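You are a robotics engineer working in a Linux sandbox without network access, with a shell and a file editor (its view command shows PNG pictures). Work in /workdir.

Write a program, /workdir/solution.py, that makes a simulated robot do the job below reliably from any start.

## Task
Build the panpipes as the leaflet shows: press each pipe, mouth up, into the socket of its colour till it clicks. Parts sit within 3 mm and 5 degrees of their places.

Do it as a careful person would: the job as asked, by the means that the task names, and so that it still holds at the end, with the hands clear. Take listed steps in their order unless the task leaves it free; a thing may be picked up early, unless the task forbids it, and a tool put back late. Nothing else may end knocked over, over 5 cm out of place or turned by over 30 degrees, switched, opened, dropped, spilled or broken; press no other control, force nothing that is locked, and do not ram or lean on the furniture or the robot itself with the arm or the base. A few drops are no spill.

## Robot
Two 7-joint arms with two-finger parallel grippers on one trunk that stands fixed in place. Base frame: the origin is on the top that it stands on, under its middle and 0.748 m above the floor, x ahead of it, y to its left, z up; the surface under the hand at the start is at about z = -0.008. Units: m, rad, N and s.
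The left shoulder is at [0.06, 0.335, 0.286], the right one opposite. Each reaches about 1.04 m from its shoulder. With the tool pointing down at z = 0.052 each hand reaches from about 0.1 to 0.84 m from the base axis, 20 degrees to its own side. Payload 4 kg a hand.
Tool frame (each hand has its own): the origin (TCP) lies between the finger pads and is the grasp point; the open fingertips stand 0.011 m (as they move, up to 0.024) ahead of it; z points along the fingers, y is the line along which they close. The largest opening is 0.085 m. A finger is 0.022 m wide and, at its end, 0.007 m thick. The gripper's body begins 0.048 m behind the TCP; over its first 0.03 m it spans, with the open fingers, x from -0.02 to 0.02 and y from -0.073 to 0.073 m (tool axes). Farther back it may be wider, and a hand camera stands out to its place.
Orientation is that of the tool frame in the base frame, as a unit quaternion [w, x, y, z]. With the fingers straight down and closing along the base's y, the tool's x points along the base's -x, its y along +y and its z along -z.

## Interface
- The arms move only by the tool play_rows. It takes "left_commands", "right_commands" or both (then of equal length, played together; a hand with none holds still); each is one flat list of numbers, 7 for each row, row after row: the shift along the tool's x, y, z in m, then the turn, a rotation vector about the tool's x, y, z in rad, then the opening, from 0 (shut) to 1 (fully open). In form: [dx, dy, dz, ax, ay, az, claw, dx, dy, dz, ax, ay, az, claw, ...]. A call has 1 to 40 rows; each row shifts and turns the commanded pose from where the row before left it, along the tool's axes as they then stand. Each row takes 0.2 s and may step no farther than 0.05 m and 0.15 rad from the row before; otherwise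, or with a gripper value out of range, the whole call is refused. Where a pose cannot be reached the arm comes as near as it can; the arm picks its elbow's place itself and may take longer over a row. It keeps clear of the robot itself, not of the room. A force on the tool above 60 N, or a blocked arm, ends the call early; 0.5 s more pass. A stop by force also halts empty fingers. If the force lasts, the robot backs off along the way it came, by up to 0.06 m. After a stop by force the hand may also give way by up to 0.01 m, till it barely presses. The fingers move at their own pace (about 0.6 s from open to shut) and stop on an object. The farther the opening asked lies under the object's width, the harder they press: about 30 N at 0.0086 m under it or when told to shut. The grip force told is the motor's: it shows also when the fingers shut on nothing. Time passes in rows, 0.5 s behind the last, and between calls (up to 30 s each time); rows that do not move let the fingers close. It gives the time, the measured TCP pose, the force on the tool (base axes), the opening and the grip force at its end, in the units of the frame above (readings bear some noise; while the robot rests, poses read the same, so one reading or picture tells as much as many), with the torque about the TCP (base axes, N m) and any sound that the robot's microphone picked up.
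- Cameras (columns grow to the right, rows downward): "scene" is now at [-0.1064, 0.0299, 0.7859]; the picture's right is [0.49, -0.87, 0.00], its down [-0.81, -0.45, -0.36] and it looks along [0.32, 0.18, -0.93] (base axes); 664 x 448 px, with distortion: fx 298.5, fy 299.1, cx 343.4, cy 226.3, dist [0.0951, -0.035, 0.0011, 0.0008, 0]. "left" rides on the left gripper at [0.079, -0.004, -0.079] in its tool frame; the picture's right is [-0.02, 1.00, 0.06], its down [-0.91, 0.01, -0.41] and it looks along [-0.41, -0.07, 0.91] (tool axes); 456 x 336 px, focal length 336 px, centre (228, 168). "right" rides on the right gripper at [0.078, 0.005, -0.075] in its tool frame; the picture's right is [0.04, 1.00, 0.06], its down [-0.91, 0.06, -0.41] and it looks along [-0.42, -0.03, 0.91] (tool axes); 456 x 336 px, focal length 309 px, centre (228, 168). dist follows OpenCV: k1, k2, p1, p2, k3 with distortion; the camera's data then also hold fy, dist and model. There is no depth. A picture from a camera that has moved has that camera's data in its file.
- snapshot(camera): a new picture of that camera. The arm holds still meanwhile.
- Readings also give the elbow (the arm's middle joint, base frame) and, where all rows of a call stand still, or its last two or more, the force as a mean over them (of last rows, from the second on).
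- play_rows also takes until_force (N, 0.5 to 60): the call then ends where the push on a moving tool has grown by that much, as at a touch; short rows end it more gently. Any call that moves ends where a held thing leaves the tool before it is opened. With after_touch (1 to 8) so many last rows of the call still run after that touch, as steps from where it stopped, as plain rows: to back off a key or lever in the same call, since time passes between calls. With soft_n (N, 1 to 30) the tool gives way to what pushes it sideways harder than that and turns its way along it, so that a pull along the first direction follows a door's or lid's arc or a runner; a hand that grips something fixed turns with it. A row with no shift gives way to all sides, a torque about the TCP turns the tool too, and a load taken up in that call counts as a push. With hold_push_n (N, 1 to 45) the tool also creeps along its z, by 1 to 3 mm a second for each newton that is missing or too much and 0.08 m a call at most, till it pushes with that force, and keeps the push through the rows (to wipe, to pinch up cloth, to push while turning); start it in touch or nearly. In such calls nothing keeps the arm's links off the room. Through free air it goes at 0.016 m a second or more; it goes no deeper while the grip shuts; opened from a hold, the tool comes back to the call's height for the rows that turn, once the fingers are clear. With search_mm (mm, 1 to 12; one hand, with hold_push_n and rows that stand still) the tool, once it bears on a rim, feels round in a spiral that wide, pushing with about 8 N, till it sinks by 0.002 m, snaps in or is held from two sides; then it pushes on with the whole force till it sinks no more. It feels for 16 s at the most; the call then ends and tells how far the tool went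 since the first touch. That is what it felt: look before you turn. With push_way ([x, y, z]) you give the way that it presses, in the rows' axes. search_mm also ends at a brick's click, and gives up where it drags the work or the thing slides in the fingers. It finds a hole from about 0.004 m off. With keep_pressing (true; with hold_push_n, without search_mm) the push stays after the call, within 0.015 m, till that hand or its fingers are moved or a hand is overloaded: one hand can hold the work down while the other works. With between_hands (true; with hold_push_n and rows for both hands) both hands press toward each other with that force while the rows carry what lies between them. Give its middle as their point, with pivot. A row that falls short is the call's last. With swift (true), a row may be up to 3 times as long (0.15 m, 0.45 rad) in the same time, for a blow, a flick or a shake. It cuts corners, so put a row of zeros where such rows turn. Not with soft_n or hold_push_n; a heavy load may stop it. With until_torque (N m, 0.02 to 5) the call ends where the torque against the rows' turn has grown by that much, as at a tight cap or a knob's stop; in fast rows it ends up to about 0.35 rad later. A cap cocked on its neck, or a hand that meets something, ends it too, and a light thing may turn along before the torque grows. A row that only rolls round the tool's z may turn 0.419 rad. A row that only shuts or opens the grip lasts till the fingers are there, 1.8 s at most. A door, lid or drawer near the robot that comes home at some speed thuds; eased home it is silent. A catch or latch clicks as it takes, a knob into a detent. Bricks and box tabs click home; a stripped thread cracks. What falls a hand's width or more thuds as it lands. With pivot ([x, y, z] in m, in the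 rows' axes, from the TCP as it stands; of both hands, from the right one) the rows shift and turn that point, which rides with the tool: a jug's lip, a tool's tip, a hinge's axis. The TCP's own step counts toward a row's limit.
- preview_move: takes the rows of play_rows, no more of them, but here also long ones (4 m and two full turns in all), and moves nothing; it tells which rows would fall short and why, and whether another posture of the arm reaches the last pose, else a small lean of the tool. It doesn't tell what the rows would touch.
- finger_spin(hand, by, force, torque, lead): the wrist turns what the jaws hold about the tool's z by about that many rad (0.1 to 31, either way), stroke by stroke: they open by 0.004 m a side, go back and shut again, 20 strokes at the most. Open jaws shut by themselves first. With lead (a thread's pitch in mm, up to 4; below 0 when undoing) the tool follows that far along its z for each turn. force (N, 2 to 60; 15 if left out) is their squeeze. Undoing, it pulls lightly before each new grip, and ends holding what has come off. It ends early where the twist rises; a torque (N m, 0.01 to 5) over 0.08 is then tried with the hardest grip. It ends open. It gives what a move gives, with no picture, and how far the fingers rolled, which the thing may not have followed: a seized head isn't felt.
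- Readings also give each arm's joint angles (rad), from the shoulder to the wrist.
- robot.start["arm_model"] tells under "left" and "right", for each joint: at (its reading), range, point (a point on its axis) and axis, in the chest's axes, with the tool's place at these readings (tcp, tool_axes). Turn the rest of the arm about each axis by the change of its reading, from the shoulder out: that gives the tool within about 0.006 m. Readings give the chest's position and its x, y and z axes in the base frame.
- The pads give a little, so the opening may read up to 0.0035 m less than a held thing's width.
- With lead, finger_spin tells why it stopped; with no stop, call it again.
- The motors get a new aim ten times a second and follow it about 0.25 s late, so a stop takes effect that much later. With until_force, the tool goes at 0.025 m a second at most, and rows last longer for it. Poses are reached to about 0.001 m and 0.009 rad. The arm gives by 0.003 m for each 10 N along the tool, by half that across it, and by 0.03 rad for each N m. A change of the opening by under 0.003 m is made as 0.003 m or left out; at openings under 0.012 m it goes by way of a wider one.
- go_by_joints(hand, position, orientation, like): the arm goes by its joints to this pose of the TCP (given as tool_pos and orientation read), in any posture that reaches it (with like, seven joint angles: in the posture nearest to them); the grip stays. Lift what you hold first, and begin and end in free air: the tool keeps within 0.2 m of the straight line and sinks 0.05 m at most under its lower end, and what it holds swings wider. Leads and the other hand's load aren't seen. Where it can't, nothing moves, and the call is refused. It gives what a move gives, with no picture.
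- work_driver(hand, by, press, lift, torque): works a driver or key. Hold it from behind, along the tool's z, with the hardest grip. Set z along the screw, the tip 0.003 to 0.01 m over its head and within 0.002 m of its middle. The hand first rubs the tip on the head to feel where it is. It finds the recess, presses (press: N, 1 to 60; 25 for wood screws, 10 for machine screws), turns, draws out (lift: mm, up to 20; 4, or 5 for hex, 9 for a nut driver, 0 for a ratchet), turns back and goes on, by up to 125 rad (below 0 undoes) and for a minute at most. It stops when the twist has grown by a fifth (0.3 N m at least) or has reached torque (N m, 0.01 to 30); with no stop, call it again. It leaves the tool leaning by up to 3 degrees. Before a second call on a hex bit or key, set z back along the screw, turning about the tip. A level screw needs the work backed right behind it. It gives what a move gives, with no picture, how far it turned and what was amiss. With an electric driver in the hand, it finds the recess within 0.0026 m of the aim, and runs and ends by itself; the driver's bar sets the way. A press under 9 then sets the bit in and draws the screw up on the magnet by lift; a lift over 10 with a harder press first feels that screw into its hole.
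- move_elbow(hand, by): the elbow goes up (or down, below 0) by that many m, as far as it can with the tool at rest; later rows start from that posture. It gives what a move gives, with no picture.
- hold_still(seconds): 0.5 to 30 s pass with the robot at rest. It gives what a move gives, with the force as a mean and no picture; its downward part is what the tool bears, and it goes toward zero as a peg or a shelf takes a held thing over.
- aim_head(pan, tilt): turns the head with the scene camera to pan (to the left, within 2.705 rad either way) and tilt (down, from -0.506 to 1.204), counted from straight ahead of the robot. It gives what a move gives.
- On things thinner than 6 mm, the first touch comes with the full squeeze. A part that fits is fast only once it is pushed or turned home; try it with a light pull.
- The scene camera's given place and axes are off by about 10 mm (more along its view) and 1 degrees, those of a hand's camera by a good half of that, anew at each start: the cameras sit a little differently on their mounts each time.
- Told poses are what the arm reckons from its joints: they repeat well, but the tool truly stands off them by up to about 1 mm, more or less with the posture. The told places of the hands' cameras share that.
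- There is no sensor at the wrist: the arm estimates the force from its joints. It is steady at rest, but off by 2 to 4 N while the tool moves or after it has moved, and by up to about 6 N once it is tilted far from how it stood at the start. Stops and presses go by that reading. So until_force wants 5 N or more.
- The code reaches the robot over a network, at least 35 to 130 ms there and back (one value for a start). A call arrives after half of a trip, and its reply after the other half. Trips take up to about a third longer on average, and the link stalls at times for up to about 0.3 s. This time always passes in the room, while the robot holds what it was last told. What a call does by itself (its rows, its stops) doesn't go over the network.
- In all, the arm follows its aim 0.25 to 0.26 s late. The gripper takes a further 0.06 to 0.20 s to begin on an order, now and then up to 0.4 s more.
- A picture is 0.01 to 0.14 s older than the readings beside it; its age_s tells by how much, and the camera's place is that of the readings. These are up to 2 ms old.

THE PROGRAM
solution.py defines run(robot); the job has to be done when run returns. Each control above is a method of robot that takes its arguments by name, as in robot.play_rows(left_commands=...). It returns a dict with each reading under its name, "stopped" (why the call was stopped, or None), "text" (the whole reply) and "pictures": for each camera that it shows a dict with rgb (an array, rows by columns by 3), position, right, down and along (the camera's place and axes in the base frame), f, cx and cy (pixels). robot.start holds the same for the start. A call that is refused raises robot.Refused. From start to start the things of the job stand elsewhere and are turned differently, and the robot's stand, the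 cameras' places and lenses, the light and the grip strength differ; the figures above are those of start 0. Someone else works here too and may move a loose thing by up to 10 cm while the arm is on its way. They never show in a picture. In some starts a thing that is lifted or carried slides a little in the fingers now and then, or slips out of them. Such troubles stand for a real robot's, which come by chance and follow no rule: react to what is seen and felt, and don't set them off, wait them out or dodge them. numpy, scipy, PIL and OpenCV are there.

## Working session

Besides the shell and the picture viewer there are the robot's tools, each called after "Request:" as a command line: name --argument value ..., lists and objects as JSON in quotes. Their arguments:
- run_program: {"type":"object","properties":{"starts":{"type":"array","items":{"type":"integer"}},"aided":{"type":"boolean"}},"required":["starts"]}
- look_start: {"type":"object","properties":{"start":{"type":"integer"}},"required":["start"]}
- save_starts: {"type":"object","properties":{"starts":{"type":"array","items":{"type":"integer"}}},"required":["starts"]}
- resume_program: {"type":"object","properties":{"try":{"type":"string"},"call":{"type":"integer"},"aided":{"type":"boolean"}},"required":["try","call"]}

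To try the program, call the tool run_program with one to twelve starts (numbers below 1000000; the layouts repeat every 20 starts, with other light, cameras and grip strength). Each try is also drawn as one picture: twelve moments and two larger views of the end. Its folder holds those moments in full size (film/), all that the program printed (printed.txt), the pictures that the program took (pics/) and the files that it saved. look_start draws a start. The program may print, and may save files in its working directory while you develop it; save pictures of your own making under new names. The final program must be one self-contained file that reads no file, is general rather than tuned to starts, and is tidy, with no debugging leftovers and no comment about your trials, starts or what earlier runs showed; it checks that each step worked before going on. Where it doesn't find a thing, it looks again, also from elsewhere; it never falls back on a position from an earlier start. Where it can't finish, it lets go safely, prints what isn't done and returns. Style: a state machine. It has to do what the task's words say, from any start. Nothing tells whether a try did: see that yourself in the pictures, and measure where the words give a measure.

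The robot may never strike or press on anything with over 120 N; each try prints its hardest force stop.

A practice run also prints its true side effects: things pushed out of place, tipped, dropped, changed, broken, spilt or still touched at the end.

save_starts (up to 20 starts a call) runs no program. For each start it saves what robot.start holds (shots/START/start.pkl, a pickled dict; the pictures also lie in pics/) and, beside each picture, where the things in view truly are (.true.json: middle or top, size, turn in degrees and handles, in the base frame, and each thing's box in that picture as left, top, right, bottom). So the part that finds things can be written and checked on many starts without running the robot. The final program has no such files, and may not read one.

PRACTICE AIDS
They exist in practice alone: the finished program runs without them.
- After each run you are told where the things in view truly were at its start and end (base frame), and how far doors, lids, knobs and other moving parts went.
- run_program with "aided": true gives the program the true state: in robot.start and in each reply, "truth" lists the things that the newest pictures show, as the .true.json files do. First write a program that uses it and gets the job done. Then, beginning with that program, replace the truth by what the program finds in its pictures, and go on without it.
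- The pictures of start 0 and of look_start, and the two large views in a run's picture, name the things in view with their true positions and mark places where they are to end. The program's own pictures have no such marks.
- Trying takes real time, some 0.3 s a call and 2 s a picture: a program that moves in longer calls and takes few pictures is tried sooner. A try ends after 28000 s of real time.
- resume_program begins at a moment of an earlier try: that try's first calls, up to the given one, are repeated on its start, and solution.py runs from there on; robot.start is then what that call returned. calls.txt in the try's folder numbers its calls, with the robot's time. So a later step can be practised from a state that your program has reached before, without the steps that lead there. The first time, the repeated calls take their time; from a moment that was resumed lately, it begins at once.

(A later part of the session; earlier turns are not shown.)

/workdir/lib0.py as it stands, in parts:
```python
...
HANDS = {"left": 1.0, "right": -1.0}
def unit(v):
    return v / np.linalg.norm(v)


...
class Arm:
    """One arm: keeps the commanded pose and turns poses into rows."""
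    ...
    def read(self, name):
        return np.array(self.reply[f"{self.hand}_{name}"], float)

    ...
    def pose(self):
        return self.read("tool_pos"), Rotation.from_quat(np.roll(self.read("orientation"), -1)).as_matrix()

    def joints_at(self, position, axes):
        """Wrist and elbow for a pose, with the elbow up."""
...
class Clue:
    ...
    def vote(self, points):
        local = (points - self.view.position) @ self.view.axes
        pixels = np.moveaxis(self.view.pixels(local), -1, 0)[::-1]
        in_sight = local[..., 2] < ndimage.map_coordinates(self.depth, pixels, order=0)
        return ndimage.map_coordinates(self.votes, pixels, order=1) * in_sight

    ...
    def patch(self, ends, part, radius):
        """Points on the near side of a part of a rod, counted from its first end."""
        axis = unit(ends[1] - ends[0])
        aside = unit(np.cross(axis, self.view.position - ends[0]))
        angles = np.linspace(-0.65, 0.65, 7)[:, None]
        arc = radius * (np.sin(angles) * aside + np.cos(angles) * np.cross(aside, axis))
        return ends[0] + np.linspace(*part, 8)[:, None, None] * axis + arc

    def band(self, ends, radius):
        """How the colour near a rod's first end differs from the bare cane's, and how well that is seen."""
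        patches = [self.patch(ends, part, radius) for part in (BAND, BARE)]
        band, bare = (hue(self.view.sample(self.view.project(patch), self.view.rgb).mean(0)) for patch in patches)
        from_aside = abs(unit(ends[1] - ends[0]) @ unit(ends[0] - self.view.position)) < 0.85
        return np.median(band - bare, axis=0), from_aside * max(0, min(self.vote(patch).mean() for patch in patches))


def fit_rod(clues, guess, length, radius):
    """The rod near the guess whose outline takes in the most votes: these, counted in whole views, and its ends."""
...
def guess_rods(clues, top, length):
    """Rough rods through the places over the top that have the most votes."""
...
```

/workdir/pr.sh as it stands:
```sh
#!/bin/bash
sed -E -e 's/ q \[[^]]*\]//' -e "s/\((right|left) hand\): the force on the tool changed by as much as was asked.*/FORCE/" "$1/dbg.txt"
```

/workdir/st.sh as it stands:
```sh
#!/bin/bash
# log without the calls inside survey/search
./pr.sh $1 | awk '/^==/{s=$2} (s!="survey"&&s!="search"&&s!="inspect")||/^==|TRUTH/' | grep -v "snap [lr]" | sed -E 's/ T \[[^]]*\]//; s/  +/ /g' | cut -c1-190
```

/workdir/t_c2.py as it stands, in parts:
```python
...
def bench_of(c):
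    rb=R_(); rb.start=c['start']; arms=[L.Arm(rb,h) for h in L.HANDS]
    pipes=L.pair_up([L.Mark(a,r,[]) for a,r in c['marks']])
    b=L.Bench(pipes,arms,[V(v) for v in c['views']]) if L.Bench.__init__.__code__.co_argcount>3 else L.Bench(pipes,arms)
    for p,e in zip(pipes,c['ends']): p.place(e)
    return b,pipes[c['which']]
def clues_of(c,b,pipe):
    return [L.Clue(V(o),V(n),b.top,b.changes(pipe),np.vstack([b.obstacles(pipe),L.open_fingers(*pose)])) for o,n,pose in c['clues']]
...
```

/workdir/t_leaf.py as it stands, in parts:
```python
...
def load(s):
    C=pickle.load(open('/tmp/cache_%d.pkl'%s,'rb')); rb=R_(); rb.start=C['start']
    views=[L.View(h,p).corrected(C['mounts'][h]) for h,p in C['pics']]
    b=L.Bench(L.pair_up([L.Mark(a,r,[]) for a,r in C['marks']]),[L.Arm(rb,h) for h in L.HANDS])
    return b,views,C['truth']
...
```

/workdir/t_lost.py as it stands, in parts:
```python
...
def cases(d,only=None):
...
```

View /tmp/m.png

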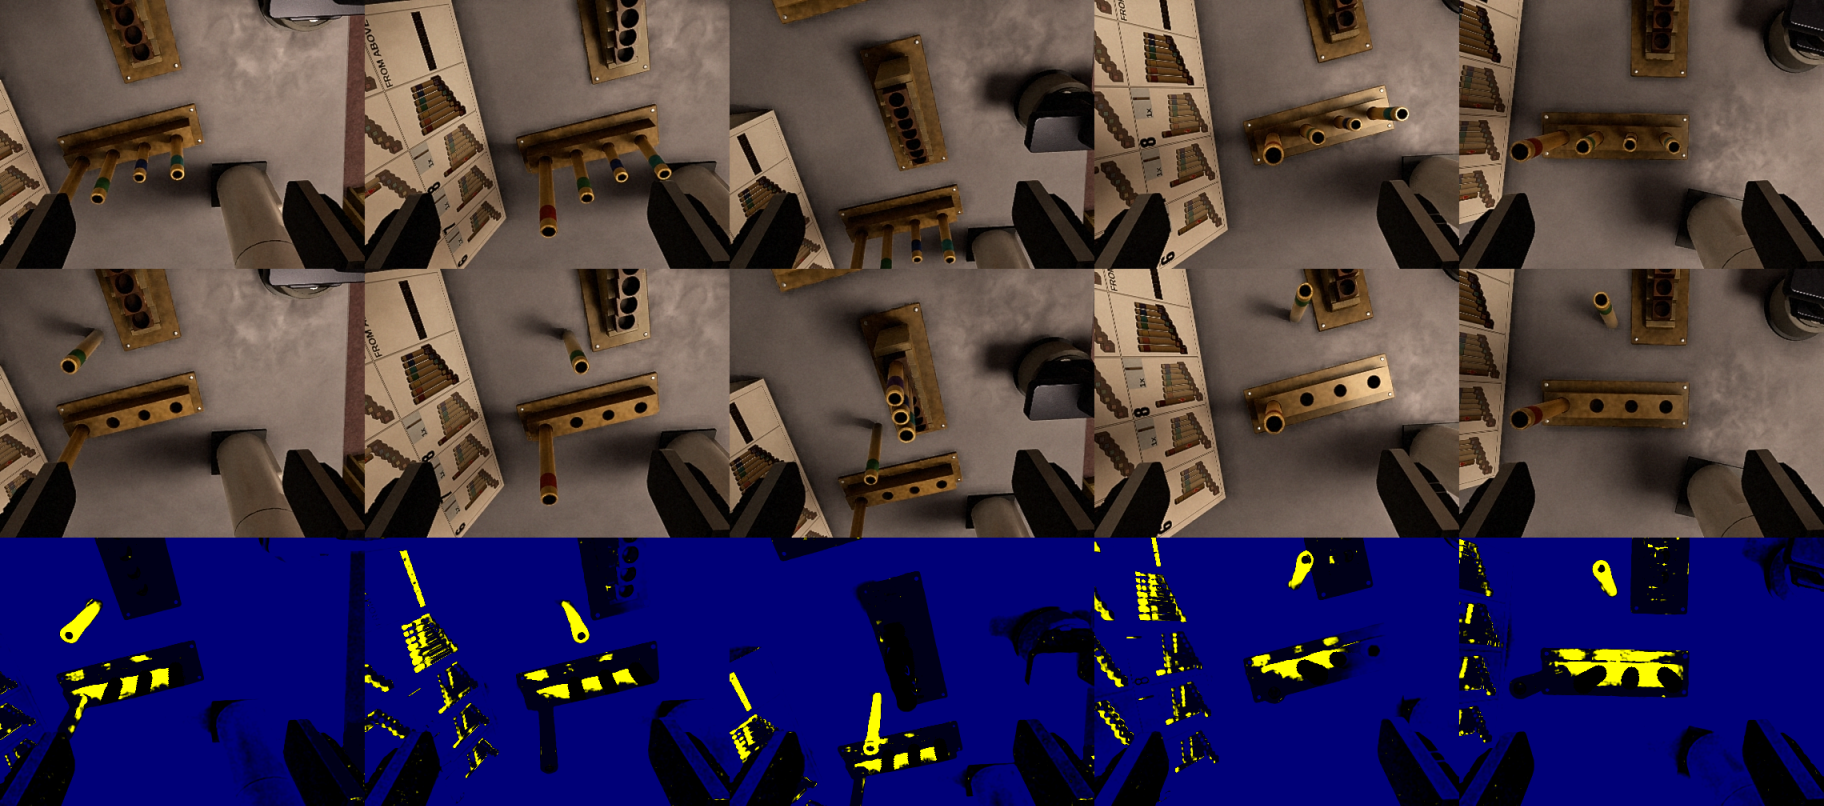

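```bash
cd /workdir && python - <<'E'
import pickle,glob,numpy as np
for d in sorted(glob.glob('runs/01[0-24]*')):
    try: log=pickle.load(open(d+'/log.pkl','rb'))
    except Exception as e: continue
    T={}
    for i,(n,k,r) in enumerate(log):
        for t in r.get('truth',[]) or []:
            if 'pipe' in t['name']: continue
            o=T.get(t['name'])
            if o and np.linalg.norm(np.subtract(o[1],t['centre']))>0.003: print(d,t['name'],o,'->',i,t['centre'],t['yaw'])
            T[t['name']]=(i,t['centre'],t['yaw'])
E
./st.sh runs/014_start4 | sed -n 1,110p | cut -c1-170
```

```text
runs/014_start4 leaflet (174, [0.526, 0.197, 0.122], -86.0) -> 175 [0.535, 0.2, 0.122] -84.0
== survey 
== choose 
== approach purple
 # 91 118.2 play r [0.2249, -0.0041, 0.3603] F [0.2, -0.3, -1.6] w 0.0851 0.0 el -0.105 
 # 92 125.8 go_b r [0.3801, -0.3204, 0.4498] F [-1.3, 1.1, 0.3] w 0.0851 0.1 el -0.338 
 # 94 132.1 play l [0.2634, -0.2071, 0.1485] F [-0.7, 3.1, 0.1] w 0.0293 0.1 el 0.074 
== grasp purple
 # 97 133.2 play l [0.2644, -0.2057, 0.1361] F [-1.0, 2.4, 0.0] w 0.0293 0.0 el 0.071 
 # 98 137.8 play l [0.2639, -0.2056, 0.0981] F [0.0, 0.9, 2.3] w 0.0293 0.1 el 0.059 {'until_force': 8} 
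 # 99 138.9 play l [0.2639, -0.2057, 0.0983] F [0.0, 0.8, 2.6] w 0.0156 65.7 el 0.059 
== carry purple
 # 101 144.4 play l [0.3079, -0.0519, 0.2465] F [-0.9, -0.8, -0.7] w 0.0 49.7 el 0.245 ['heard: thud', 'stopped in row 26 (left hand): the held thing left the tool; the c
== recover purple
 # 102 145.6 play l [0.3081, -0.0518, 0.2466] F [-1.5, -1.4, -0.8] w 0.03 0.0 el 0.245 
 # 103 147.2 play l [0.3072, -0.0518, 0.2971] F [0.8, 1.4, -1.5] w 0.03 0.0 el 0.253 
== search purple
TRUTH search purple [0.422, 0.128, 0.002] tilt 90 [-0.009, 0.013] in hand [ -81.2 -230.6 249.3] mid [0.422 0.128 0.001] ax [-0.27 0.96 0. ] yaw 15.0
== pick_up purple
 # 163 225.5 play r [0.4299, 0.099, 0.2058] F [0.6, -1.6, 0.2] w 0.0293 0.0 el 0.037 
 # 164 preview right hand would fall short: row 3, 9, 10, 11 (row 3: joint 6 at its end (1 is at the shoulder); short by 0.019 m and 0.035 rad; another posture of the arm
 # 165 preview right hand would fall short: row 3, 8, 9, 10, 11 (row 3: joint 6 at its end (1 is at the shoulder); short by 0.065 m and 0.0 rad; another posture of the ar
 # 166 preview right hand would fall short: row 3, 4, 8, 9, 10, 11 (row 3: joint 6 at its end (1 is at the shoulder); short by 0.095 m and 0.0 rad; another posture of the
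 # 167 227.5 play r [0.4148, 0.071, 0.3034] F [0.4, -1.3, -0.9] w 0.0293 0.0 el 0.014 ['right hand out of reach, approached as far as the arm can: row 6 (row 6: joint 6 a
 # 168 236.3 go_b r [0.3796, -0.3202, 0.4496] F [-0.8, -0.8, 0.8] w 0.0293 0.0 el -0.337 
 # 170 240.3 play l [0.4218, 0.128, 0.2795] F [-1.1, 1.8, -0.5] w 0.0296 0.0 el 0.292 
 # 172 248.9 play l [0.4223, 0.1278, 0.0838] F [-0.4, 2.7, 0.0] w 0.0296 0.0 el 0.247 {'until_force': 8} 
 # 173 250.6 play l [0.4222, 0.1277, 0.0544] F [-1.0, 1.5, 2.1] w 0.0296 0.1 el 0.236 {'until_force': 8} 
 # 174 251.4 play l [0.4221, 0.1278, 0.0542] F [-1.2, 1.6, 2.1] w 0.0296 0.1 el 0.237 
 # 175 256.4 play l [0.4221, 0.1281, 0.0177] F [-0.9, 1.3, 1.9] w 0.0296 0.1 el 0.222 {'until_force': 6.0} ["stopped in row 22 FORCE
 # 176 257.1 play l [0.4218, 0.1282, 0.0198] F [-1.1, 1.7, 0.4] w 0.0296 0.0 el 0.223 
 # 177 258.3 play l [0.4218, 0.1282, 0.0197] F [-1.1, 1.6, 0.4] w 0.0156 65.8 el 0.223 
TRUTH pick_up purple [0.422, 0.128, 0.002] tilt 90 [-0.009, 0.013] in hand [ 0.2 -0.1 17.7] believed [ 0.5 0. 18.3] mid [0.422 0.128 0.001] ax [-0.27 0.96 0. ] yaw 16.0
== put_down purple
 # 180 263.7 play l [0.3424, -0.0176, 0.0506] F [0.7, 1.7, 0.5] w 0.0156 65.9 el 0.147 
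 # 181 268.1 play l [0.3419, -0.0178, 0.0196] F [-0.3, 1.4, 3.0] w 0.0156 65.5 el 0.131 {'until_force': 6.0} ["stopped in row 19 FORCE
 # 182 268.9 play l [0.3419, -0.0179, 0.0196] F [-0.2, 1.2, 2.8] w 0.0156 65.4 el 0.131 
 # 183 270.0 play l [0.3418, -0.0179, 0.0195] F [-0.2, 1.0, 2.3] w 0.03 0.0 el 0.131 
 # 184 271.5 play l [0.3421, -0.018, 0.0698] F [-1.6, 2.5, -2.6] w 0.03 0.0 el 0.158 
TRUTH put_down purple [0.342, -0.018, 0.002] tilt 90 [-0.009, 0.013] in hand [-0. 0.1 67.8] mid [ 0.342 -0.018 0.001] ax [-0.2 0.98 0. ] yaw 12.0
== search purple
TRUTH search purple [0.342, -0.018, 0.002] tilt 90 [-0.009, 0.013] in hand [ 27. -104.3 261.4] mid [ 0.342 -0.019 0.001] ax [-0.2 0.98 0. ] yaw 12.0
== pick_up purple
 # 245 351.4 play r [0.34, -0.0092, 0.2804] F [-0.5, -0.8, -1.6] w 0.0293 0.2 el -0.008 
 # 247 360.0 play r [0.3401, -0.0095, 0.0813] F [2.0, -0.7, 0.7] w 0.0293 0.1 el 0.050 {'until_force': 8} 
 # 248 360.9 play r [0.3399, -0.0094, 0.0709] F [1.5, -0.9, 1.0] w 0.0293 0.1 el 0.053 {'until_force': 8} 
 # 249 361.7 play r [0.3398, -0.0093, 0.0713] F [1.6, -0.6, 1.1] w 0.0293 0.0 el 0.053 
 # 250 366.6 play r [0.3398, -0.0087, 0.0292] F [0.7, -1.1, 0.7] w 0.0293 0.1 el 0.063 {'until_force': 6.0} 
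 # 251 367.4 play r [0.3399, -0.0085, 0.0314] F [0.7, -1.5, -1.1] w 0.0293 0.2 el 0.063 
 # 252 368.6 play r [0.3404, -0.008, 0.0335] F [0.9, -0.7, 2.8] w 0.0 55.9 el 0.063 
== recover purple
 # 253 370.0 play r [0.3404, -0.0081, 0.0335] F [0.4, -1.0, -1.3] w 0.03 0.1 el 0.062 
 # 254 371.5 play r [0.3396, -0.0089, 0.0816] F [0.4, -0.5, -2.3] w 0.03 0.0 el 0.051 
== search purple
TRUTH search purple [0.342, -0.018, 0.002] tilt 90 [-0.009, 0.013] in hand [ 28.1 -103.2 263. ] mid [ 0.342 -0.019 0.001] ax [-0.2 0.98 0. ] yaw 12.0
== pick_up purple
 # 316 462.0 play r [0.3395, -0.0097, 0.2801] F [0.1, -0.7, -1.1] w 0.03 0.0 el -0.007 
 # 318 470.6 play r [0.3399, -0.01, 0.0809] F [1.0, -0.1, 1.6] w 0.03 0.1 el 0.051 {'until_force': 8} 
 # 319 471.6 play r [0.3403, -0.01, 0.0709] F [1.3, -0.3, 1.8] w 0.03 0.1 el 0.054 {'until_force': 8} 
 # 320 472.3 play r [0.3402, -0.01, 0.0712] F [1.2, -0.4, 1.9] w 0.03 0.0 el 0.053 
 # 321 477.3 play r [0.3402, -0.0092, 0.0286] F [0.6, 0.1, 1.8] w 0.03 0.1 el 0.064 {'until_force': 6.0} 
 # 322 478.0 play r [0.3405, -0.0087, 0.0309] F [0.1, -0.1, 0.3] w 0.03 0.0 el 0.064 
 # 323 479.1 play r [0.3408, -0.0087, 0.0335] F [0.4, -0.1, 5.0] w 0.0 55.8 el 0.063 
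== recover purple
 # 324 480.7 play r [0.3409, -0.0087, 0.0337] F [0.5, -0.3, -0.4] w 0.03 0.0 el 0.063 
 # 325 482.2 play r [0.3402, -0.0086, 0.0816] F [1.0, -0.5, -2.2] w 0.03 0.1 el 0.052 
== search purple
TRUTH search purple [0.355, -0.015, 0.002] tilt 90 [-0.009, 0.013] in hand [ 29. -117.8 261.1] mid [ 0.354 -0.017 0.001] ax [-0.2 0.98 0. ] yaw 12.0
== pick_up purple
 # 387 569.4 play r [0.3534, -0.0085, 0.2801] F [-1.7, 0.0, 0.1] w 0.0296 0.1 el 0.034 
 # 389 578.0 play r [0.3529, -0.0075, 0.0811] F [1.0, 0.3, 2.2] w 0.0296 0.1 el 0.076 {'until_force': 8} 
 # 390 579.5 play r [0.3529, -0.0072, 0.0567] F [0.3, -0.4, 2.0] w 0.0296 0.0 el 0.080 {'until_force': 8} 
 # 391 580.3 play r [0.3529, -0.0073, 0.0565] F [0.3, -0.4, 2.2] w 0.0296 0.0 el 0.080 
 # 392 585.1 play r [0.3524, -0.0071, 0.0194] F [0.2, -0.5, 3.5] w 0.0296 0.0 el 0.084 {'until_force': 6.0} ["stopped in row 21 FORCE
 # 393 585.8 play r [0.3522, -0.0072, 0.0216] F [0.4, -0.5, 1.1] w 0.0296 0.0 el 0.084 
 # 394 587.0 play r [0.3522, -0.0072, 0.0215] F [0.7, -0.5, 1.1] w 0.0156 66.4 el 0.084 
TRUTH pick_up purple [0.354, -0.016, 0.002] tilt 90 [-0.009, 0.013] in hand [-5.6 0. 20.7] believed [-5.5 0. 21.6] mid [ 0.354 -0.017 0.001] ax [-0.2 0.98 0. ] yaw 12.0
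== put_down purple
 # 397 595.7 play r [0.3415, -0.0082, 0.1313] F [1.6, -1.1, -0.6] w 0.0156 66.0 el 0.027 
 # 398 597.4 play r [0.3407, -0.0083, 0.0827] F [0.7, 0.1, 0.3] w 0.0156 66.3 el 0.045 
 # 399 601.8 play r [0.3412, -0.0074, 0.0522] F [1.0, -0.8, 0.4] w 0.0156 65.7 el 0.058 {'until_force': 6.0} ["stopped in row 19 FORCE
 # 400 602.5 play r [0.3412, -0.0074, 0.0522] F [1.1, -0.6, 0.4] w 0.0156 65.6 el 0.058 
 # 401 603.5 play r [0.3412, -0.0075, 0.0523] F [1.6, -0.6, -0.1] w 0.0289 0.0 el 0.057 
 # 402 605.0 play r [0.3412, -0.0074, 0.1027] F [1.5, 0.2, -3.2] w 0.0289 0.0 el 0.044 
TRUTH put_down purple [0.344, -0.026, 0.043] tilt 0 [-0.006, 0.092] in hand [33.2 -0.7 53. ] mid [ 0.345 -0.027 0.043] ax [-0. -0. 1.] yaw -120.0
== search purple
TRUTH search purple [0.344, -0.026, 0.043] tilt 0 [-0.006, 0.092] in hand [ 40.4 -103.3 221.7] mid [ 0.344 -0.027 0.043] ax [0. 0. 1.] yaw -120.0
== approach purple
 # 464 690.5 play r [0.2252, -0.0039, 0.3601] F [0.9, 1.9, -1.9] w 0.0851 0.0 el -0.107 
 # 465 698.1 go_b r [0.3798, -0.3199, 0.4503] F [-0.6, 2.0, 0.1] w 0.0851 0.0 el -0.337 
 # 467 702.8 play l [0.3438, -0.0266, 0.1353] F [-2.2, 1.5, 2.1] w 0.0296 0.1 el 0.195 
== grasp purple
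 # 470 704.0 play l [0.3448, -0.0266, 0.1237] F [0.4, 0.7, 1.7] w 0.0296 0.1 el 0.191 
 # 471 708.5 play l [0.3445, -0.0266, 0.0855] F [1.3, 2.0, 1.7] w 0.0296 0.2 el 0.173 {'until_force': 8} 
 # 472 709.7 play l [0.3445, -0.0265, 0.0853] F [1.3, 2.0, 1.8] w 0.0156 65.6 el 0.173 
== carry purple
 # 474 714.1 play l [0.2445, -0.0642, 0.2451] F [1.7, 1.7, 1.3] w 0.0156 65.6 el 0.220 
TRUTH carry purple [0.245, -0.064, 0.203] tilt 0 [0.154, 0.252] in hand [-0.2 -0.5 42.1] believed [ 0.3 0. 41.6] mid [ 0.344 -0.027 0.044] ax [0. 0. 1.] yaw -138.0
== insert purple
 # 476 716.1 play l [0.2451, -0.0644, 0.2198] F [-1.1, 1.4, 2.3] w 0.0156 65.4 el 0.212 {'until_force': 8} 
 # 477 716.9 play l [0.2438, -0.0646, 0.2213] F [-1.3, 0.7, 1.1] w 0.0156 65.5 el 0.212 
 # 478 717.6 play l [0.2438, -0.0636, 0.2197] F [-0.1, 0.1, -0.2] w 0.0156 65.5 el 0.212 
 # 479 718.4 play l [0.2445, -0.064, 0.2199] F [-0.3, 1.3, -1.1] w 0.0156 66.2 el 0.212 
 # 480 722.2 play l [0.245, -0.0642, 0.1915] F [-2.5, 2.0, 2.2] w 0.0156 66.0 el 0.201 {'until_force': 6.0} ["stopped in row 16 FORCE
== press purple
 # 481 723.1 play l [0.2451, -0.0647, 0.1912] F [-3.2, 3.6, 9.5] w 0.0156 65.8 el 0.200 
 # 482 723.9 play l [0.2447, -0.0644, 0.1903] F [-2.7, 2.8, 10.8] w 0.0156 65.6 el 0.200 ['heard: snap']
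 # 483 724.6 play l [0.244, -0.0645, 0.1902] F [-1.0, 1.8, 1.9] w 0.0156 65.9 el 0.200 
 # 484 725.5 play l [0.2439, -0.0644, 0.19] F [-1.4, 1.6, 0.9] w 0.0293 0.1 el 0.200 
 # 485 727.1 play l [0.2444, -0.064, 0.2403] F [0.1, 0.9, -0.6] w 0.0293 0.0 el 0.218 
== choose purple
```

```bash
cd /workdir && cat > t_all.py <<'E'
import pickle,sys,glob,numpy as np,lib0 as L,t_c2,t_lost
def allcases(part):
    for d in sorted(glob.glob('runs/013*'))[part::2]:
        for k,pipe,bench,clues,t,R in t_lost.cases(d): yield d[-7:]+' %d'%k,pipe,bench,clues,t
    for f in sorted(glob.glob('cases/*.pkl')):
        for i,c in list(enumerate(pickle.load(open(f,'rb'))))[part::2]:
            b,pipe=t_c2.bench_of(c); yield f[6:-4]+' %d'%i,pipe,b,t_c2.clues_of(c,b,pipe),c['truth']
if __name__=='__main__':
  for name,pipe,b,cl,t in allcases(int(sys.argv[1])):
    r,l=pipe.radius,pipe.length; o=[]
    for g in L.guess_rods(cl,b.top,l):
        s,e=L.fit_rod(cl,g,l,r)
        v=np.array([[c.vote(c.patch(e,(i*l/3,(i+1)*l/3),r)).mean() for i in range(3)] for c in cl])
        whole=np.all(v.sum(0)>0.5+0.5*abs(v).sum(0)); bs=[]
        for ee in (e,e[::-1]):
            d,w=zip(*[c.band(ee,r) for c in cl]); bs.append(np.linalg.norm(np.dot(w,d))/(sum(w)+1))
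        err=np.linalg.norm(e.mean(0)-t['centre'])*1e3
        if whole or err<8: o.append('%s s%.1f %s b%.2f/%.2f e%.0f'%('T' if err<8 else 'F',s,'W' if whole else '-',max(bs),min(bs),err))
    print(name,pipe.colour,len(cl),'tilt',t['tilt'],' | '.join(o),flush=True)
E
export OMP_NUM_THREADS=1; python t_all.py 0 >/tmp/a0 & python t_all.py 1 > /tmp/a1; wait; cat /tmp/a0 /tmp/a1
```

```text
start13 1 purple 28 tilt 74 T s15.3 W b1.17/0.17 e1 | T s12.3 W b1.17/0.17 e1 | T s16.7 W b1.17/0.17 e1 | F s11.0 W b0.58/0.08 e14
start13 2 blue 28 tilt 90 T s20.0 W b1.60/0.02 e4 | T s20.5 W b1.61/0.02 e4 | T s17.9 W b1.61/0.02 e4 | T s15.5 W b1.55/0.02 e5
start13 3 teal 28 tilt 90 F s16.6 W b0.63/0.03 e83 | F s18.5 W b0.51/0.03 e83 | T s17.3 W b1.58/0.06 e3 | T s15.2 W b1.57/0.06 e3
start13 4 yellow 28 tilt 90 T s18.1 W b0.34/0.00 e1 | T s17.6 W b0.34/0.00 e1 | T s15.8 W b0.34/0.00 e1
start13 5 orange 28 tilt 90 T s20.5 W b0.55/0.02 e2 | T s18.3 W b0.55/0.02 e2 | T s17.6 W b0.55/0.02 e2 | T s13.6 W b0.56/0.01 e3
start13 6 red 28 tilt 109 T s17.5 W b0.81/0.01 e3 | T s16.7 W b0.81/0.01 e3 | T s19.7 W b0.81/0.01 e3 | T s15.4 W b0.81/0.01 e2 | T s13.1 W b0.82/0.01 e1
_start8 1 purple 28 tilt 90 T s23.6 W b1.38/0.11 e1 | T s21.1 W b1.38/0.11 e1 | T s20.1 W b1.37/0.12 e1
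_start8 2 blue 28 tilt 90 T s14.1 W b1.56/0.05 e1 | T s8.4 W b1.56/0.06 e1 | T s12.3 W b1.56/0.05 e1
_start8 3 teal 28 tilt 90 T s22.7 W b1.62/0.02 e1 | T s20.5 W b1.62/0.02 e1 | T s8.6 W b1.56/0.04 e3 | T s18.3 W b1.62/0.02 e1
_start8 4 yellow 28 tilt 90 T s22.4 W b0.46/0.03 e1 | T s19.7 W b0.46/0.03 e1 | T s15.6 W b0.45/0.03 e2
_start8 5 orange 28 tilt 94 T s20.2 W b0.86/0.07 e1 | T s20.0 W b0.86/0.07 e1 | T s17.4 W b0.86/0.06 e1 | T s22.7 W b0.86/0.07 e1
_start8 6 red 28 tilt 0 T s4.6 W b0.27/0.21 e2 | T s5.3 W b0.28/0.22 e2 | T s2.2 W b0.15/0.12 e4
014_start12 0 teal 19 tilt 0 T s5.0 W b0.97/0.00 e3 | T s4.5 W b1.01/0.00 e3
014_start4 0 purple 18 tilt 90 T s12.0 W b0.97/0.01 e1 | T s10.6 W b0.97/0.01 e1 | T s9.5 W b0.97/0.01 e1 | T s7.8 W b0.99/0.01 e1
014_start4 2 purple 18 tilt 90 T s21.6 W b1.09/0.00 e1 | T s19.1 W b1.09/0.00 e1 | T s16.8 W b1.09/0.00 e1
014_start4 4 purple 18 tilt 0 T s7.6 W b0.93/0.08 e3
014_start4 6 green 14 tilt 0 F s9.7 W b0.07/0.02 e119 | T s5.2 W b0.49/0.10 e2 | F s3.2 W b0.03/0.01 e124 | F s8.4 W b0.07/0.03 e120 | F s4.7 W b0.06/0.03 e117
014_start6 0 purple 20 tilt 90 T s17.0 W b1.06/0.16 e2 | T s9.5 W b1.11/0.19 e2 | T s14.5 W b1.06/0.16 e2 | T s12.3 W b1.13/0.17 e4
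014_start6 2 purple 19 tilt 90 T s22.6 W b1.20/0.06 e1 | T s20.2 W b1.20/0.06 e1 | T s17.3 W b1.20/0.06 e1 | T s11.4 W b1.20/0.06 e1
_start5 1 purple 28 tilt 90 T s21.6 W b0.88/0.02 e3 | T s19.1 W b0.88/0.02 e3 | T s16.9 W b0.88/0.02 e3
_start5 2 blue 28 tilt 90 T s19.0 W b1.11/0.01 e3 | T s16.9 W b1.11/0.02 e3 | T s14.9 W b1.12/0.01 e3
_start5 3 teal 28 tilt 95 F s12.9 W b0.87/0.00 e50 | T s15.2 W b1.06/0.03 e1 | F s11.3 W b0.87/0.00 e50 | T s15.7 W b1.06/0.03 e2
_start5 4 green 28 tilt 0 T s8.1 W b0.37/0.05 e1 | T s6.9 W b0.39/0.05 e1
_start5 5 yellow 28 tilt 90 T s18.2 W b0.15/0.01 e2 | T s16.1 W b0.15/0.01 e2
_start5 6 orange 28 tilt 0 F s6.1 W b0.38/0.06 e12 | F s5.3 W b0.36/0.07 e12 | T s5.5 W b0.23/0.00 e3
_start9 1 purple 28 tilt 90 T s21.6 W b1.13/0.03 e2 | T s19.3 W b1.13/0.03 e2 | T s17.5 W b1.13/0.03 e2
_start9 2 blue 28 tilt 0 
_start9 3 teal 28 tilt 90 F s16.0 W b1.10/0.01 e46 | F s14.3 W b1.09/0.01 e46 | T s13.1 W b1.26/0.02 e1
_start9 4 green 28 tilt 90 T s21.0 W b0.59/0.03 e2 | T s22.0 W b0.59/0.03 e2 | T s19.5 W b0.59/0.03 e2 | T s15.7 W b0.60/0.03 e2
_start9 5 yellow 28 tilt 90 T s16.5 W b0.22/0.02 e2 | T s14.6 W b0.22/0.02 e2 | T s13.0 W b0.22/0.02 e2
_start9 6 red 28 tilt 90 T s20.0 W b0.70/0.00 e2 | T s17.9 W b0.70/0.00 e2 | F s13.4 W b0.62/0.00 e150 | F s12.9 W b0.62/0.00 e150
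014_start4 1 purple 18 tilt 90 T s21.6 W b1.09/0.01 e1 | T s19.1 W b1.09/0.01 e1 | T s16.8 W b1.08/0.01 e1
014_start4 3 purple 18 tilt 90 T s22.4 W b1.04/0.04 e2 | T s19.8 W b1.04/0.04 e2 | T s17.4 W b1.04/0.04 e2
014_start4 5 green 19 tilt 0 T s7.7 W b0.46/0.14 e3 | F s9.5 W b0.07/0.04 e118 | F s8.3 W b0.07/0.04 e117 | F s7.9 W b0.05/0.03 e117
014_start6 1 purple 17 tilt 90 T s17.2 W b1.08/0.11 e2 | T s15.0 W b1.08/0.11 e2 | T s12.9 W b1.09/0.12 e2
```

```bash
cd /workdir && cat > t_elb.py <<'E'
import pickle,sys,glob,numpy as np,lib0 as L
class R_: pass
for d in sys.argv[1:]:
    log=pickle.load(open(d+'/log.pkl','rb')); rb=R_(); rb.start=log[0][2]; o=[]
    A={h:L.Arm(rb,h) for h in L.HANDS}; prev={h:A[h].pose for h in A}
    for i,(n,k,r) in enumerate(log):
        if n not in('play_rows','go_by_joints','move_elbow'): continue
        h=k.get('hand') or ('left' if 'left_commands' in k else 'right'); a=A[h]; a.reply=r
        w,e=a.joints_at(*a.pose); dev=a.read('elbow')-e; side=L.unit(np.cross(L.UP,w-a.shoulder))
        if np.linalg.norm(prev[h][0]-a.pose[0])>0.04 or n!='play_rows': o.append('%s%s%d'%(h[0],'' if n=='play_rows' else n[0].upper(),round(100*dev@side*L.HANDS[h])))
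        prev[h]=a.pose
    print(d,' '.join(o))
E
python t_elb.py runs/014_start7 runs/014_start6 runs/014_start12 | cut -c1-1500
```

```text
runs/014_start7 lG1 rG0 l1 l-5 l-3 l7 l9 l0 l-6 l-20 l10 lM1 l2 l3 l1 l1 l0 lG0 r1 r-2 r-3 r3 r6 r1 r2 r-12 r-10 r-8 r-20 r-22 r-8 r-12 r-12 r-10 rG1 l1 l4 l4 l3 lG0 r4 r11 r11 r9 rG1 l1 l5 l5 l3 lG1 r4 r4 r4 r1 r4 r4 r4 rG0 l2 l0 l0 l-3 l0 lG0
runs/014_start6 lG1 rG1 l1 l-6 l-2 l7 l10 l0 l-7 l-21 l15 lM7 l9 l8 l3 l1 l0 lG0 r0 r-5 r-3 r4 r8 r1 r-4 r-18 r-10 r-7 r-13 r-21 r-25 r-23 r-20 rG1 l3 l10 l9 l9 l1 l2 l5 l5 l1 l-1 l-1 lG0 r-3 r5 r9 r0 r-4 r-18 r-10 r-7 r-14 r-21 r-25 r-23 r-20 rG1 l6 l7 l5 l7 l15 lM8 l10 l3 l1 l0 lG0 r-4 r6 r9 r0 r-5 r-19 r-10 r-7 r-14 r-22 r-25 r-23 rG1 l3 l3 l13 l14 l14 l12 l10 l1 l4 l6 l6 l2 l1 lG0 r-3 r5 r8 r1 r-4 r-17 r-10 r-7 r-13 r-22 r-25 r-23 r-20 rG1 l0 l0 l0 l0 l5 l12 lM5 l7 l6 l3 l1 lG0 r-4 r5 r9 r0 r-4 r-19 r-10 r-7 r-14 r-22 r-25 r-23 r-7 r-10 r-11 r-10 rG1 l7 l16 lM3 l6 l5 l2 l1 lG0 r-4 r5 r8 r0 r-4 r-17 r-10 r-7 r-14 r-22 r-25 r-23 r-7 r-10 r-10 r-11 r-9 rG1 l6 l1 l1 l3 l2 l-1 l-2 l-2 lG0 r-4 r5 r9 r0 r-4 r-18 r-10 r-7 r-13 r-21 r-25 r-23 r-7 r-10 r-10 r-11 r-10 rG1 l6 l1 l1 l3 l2 l1 l0 lG0 r-4 r5 r8 r0 r-5 r-19 r-10 r-7 r-14 r-22 r-25 r-23 r-7 r-10 r-10 r-10 r-9 rG1 l2 l6 l6 l2 l6 l6 l5 lG0 r2 r10
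runs/014_start12 lG0 rG1 l0 l-5 l-7 l4 l8 l0 l0 l-27 l5 l9 l1 l0 l0 lG0 r0 r-5 r-8 r5 r9 r0 r0 r-27 r10 rM7 r8 r2 r2 r1 rG0 l11 l14 l14 l14 lG1 r1 r0 r1 r3 r3 r2 r0 rG1 l10 l-9 l0 l2 l-2 l-4 l-3 lG0 r-5 r3 r7 r12 rM6 r-19 r4 r5 r2 r1 r1 r1 r1 r0 rG0 l0 l8 l8 l16 l7 l7 l4 lG1 r0 r5 r5 r5 rG0 l1 l2 l2 l-4 l0 lG0
```

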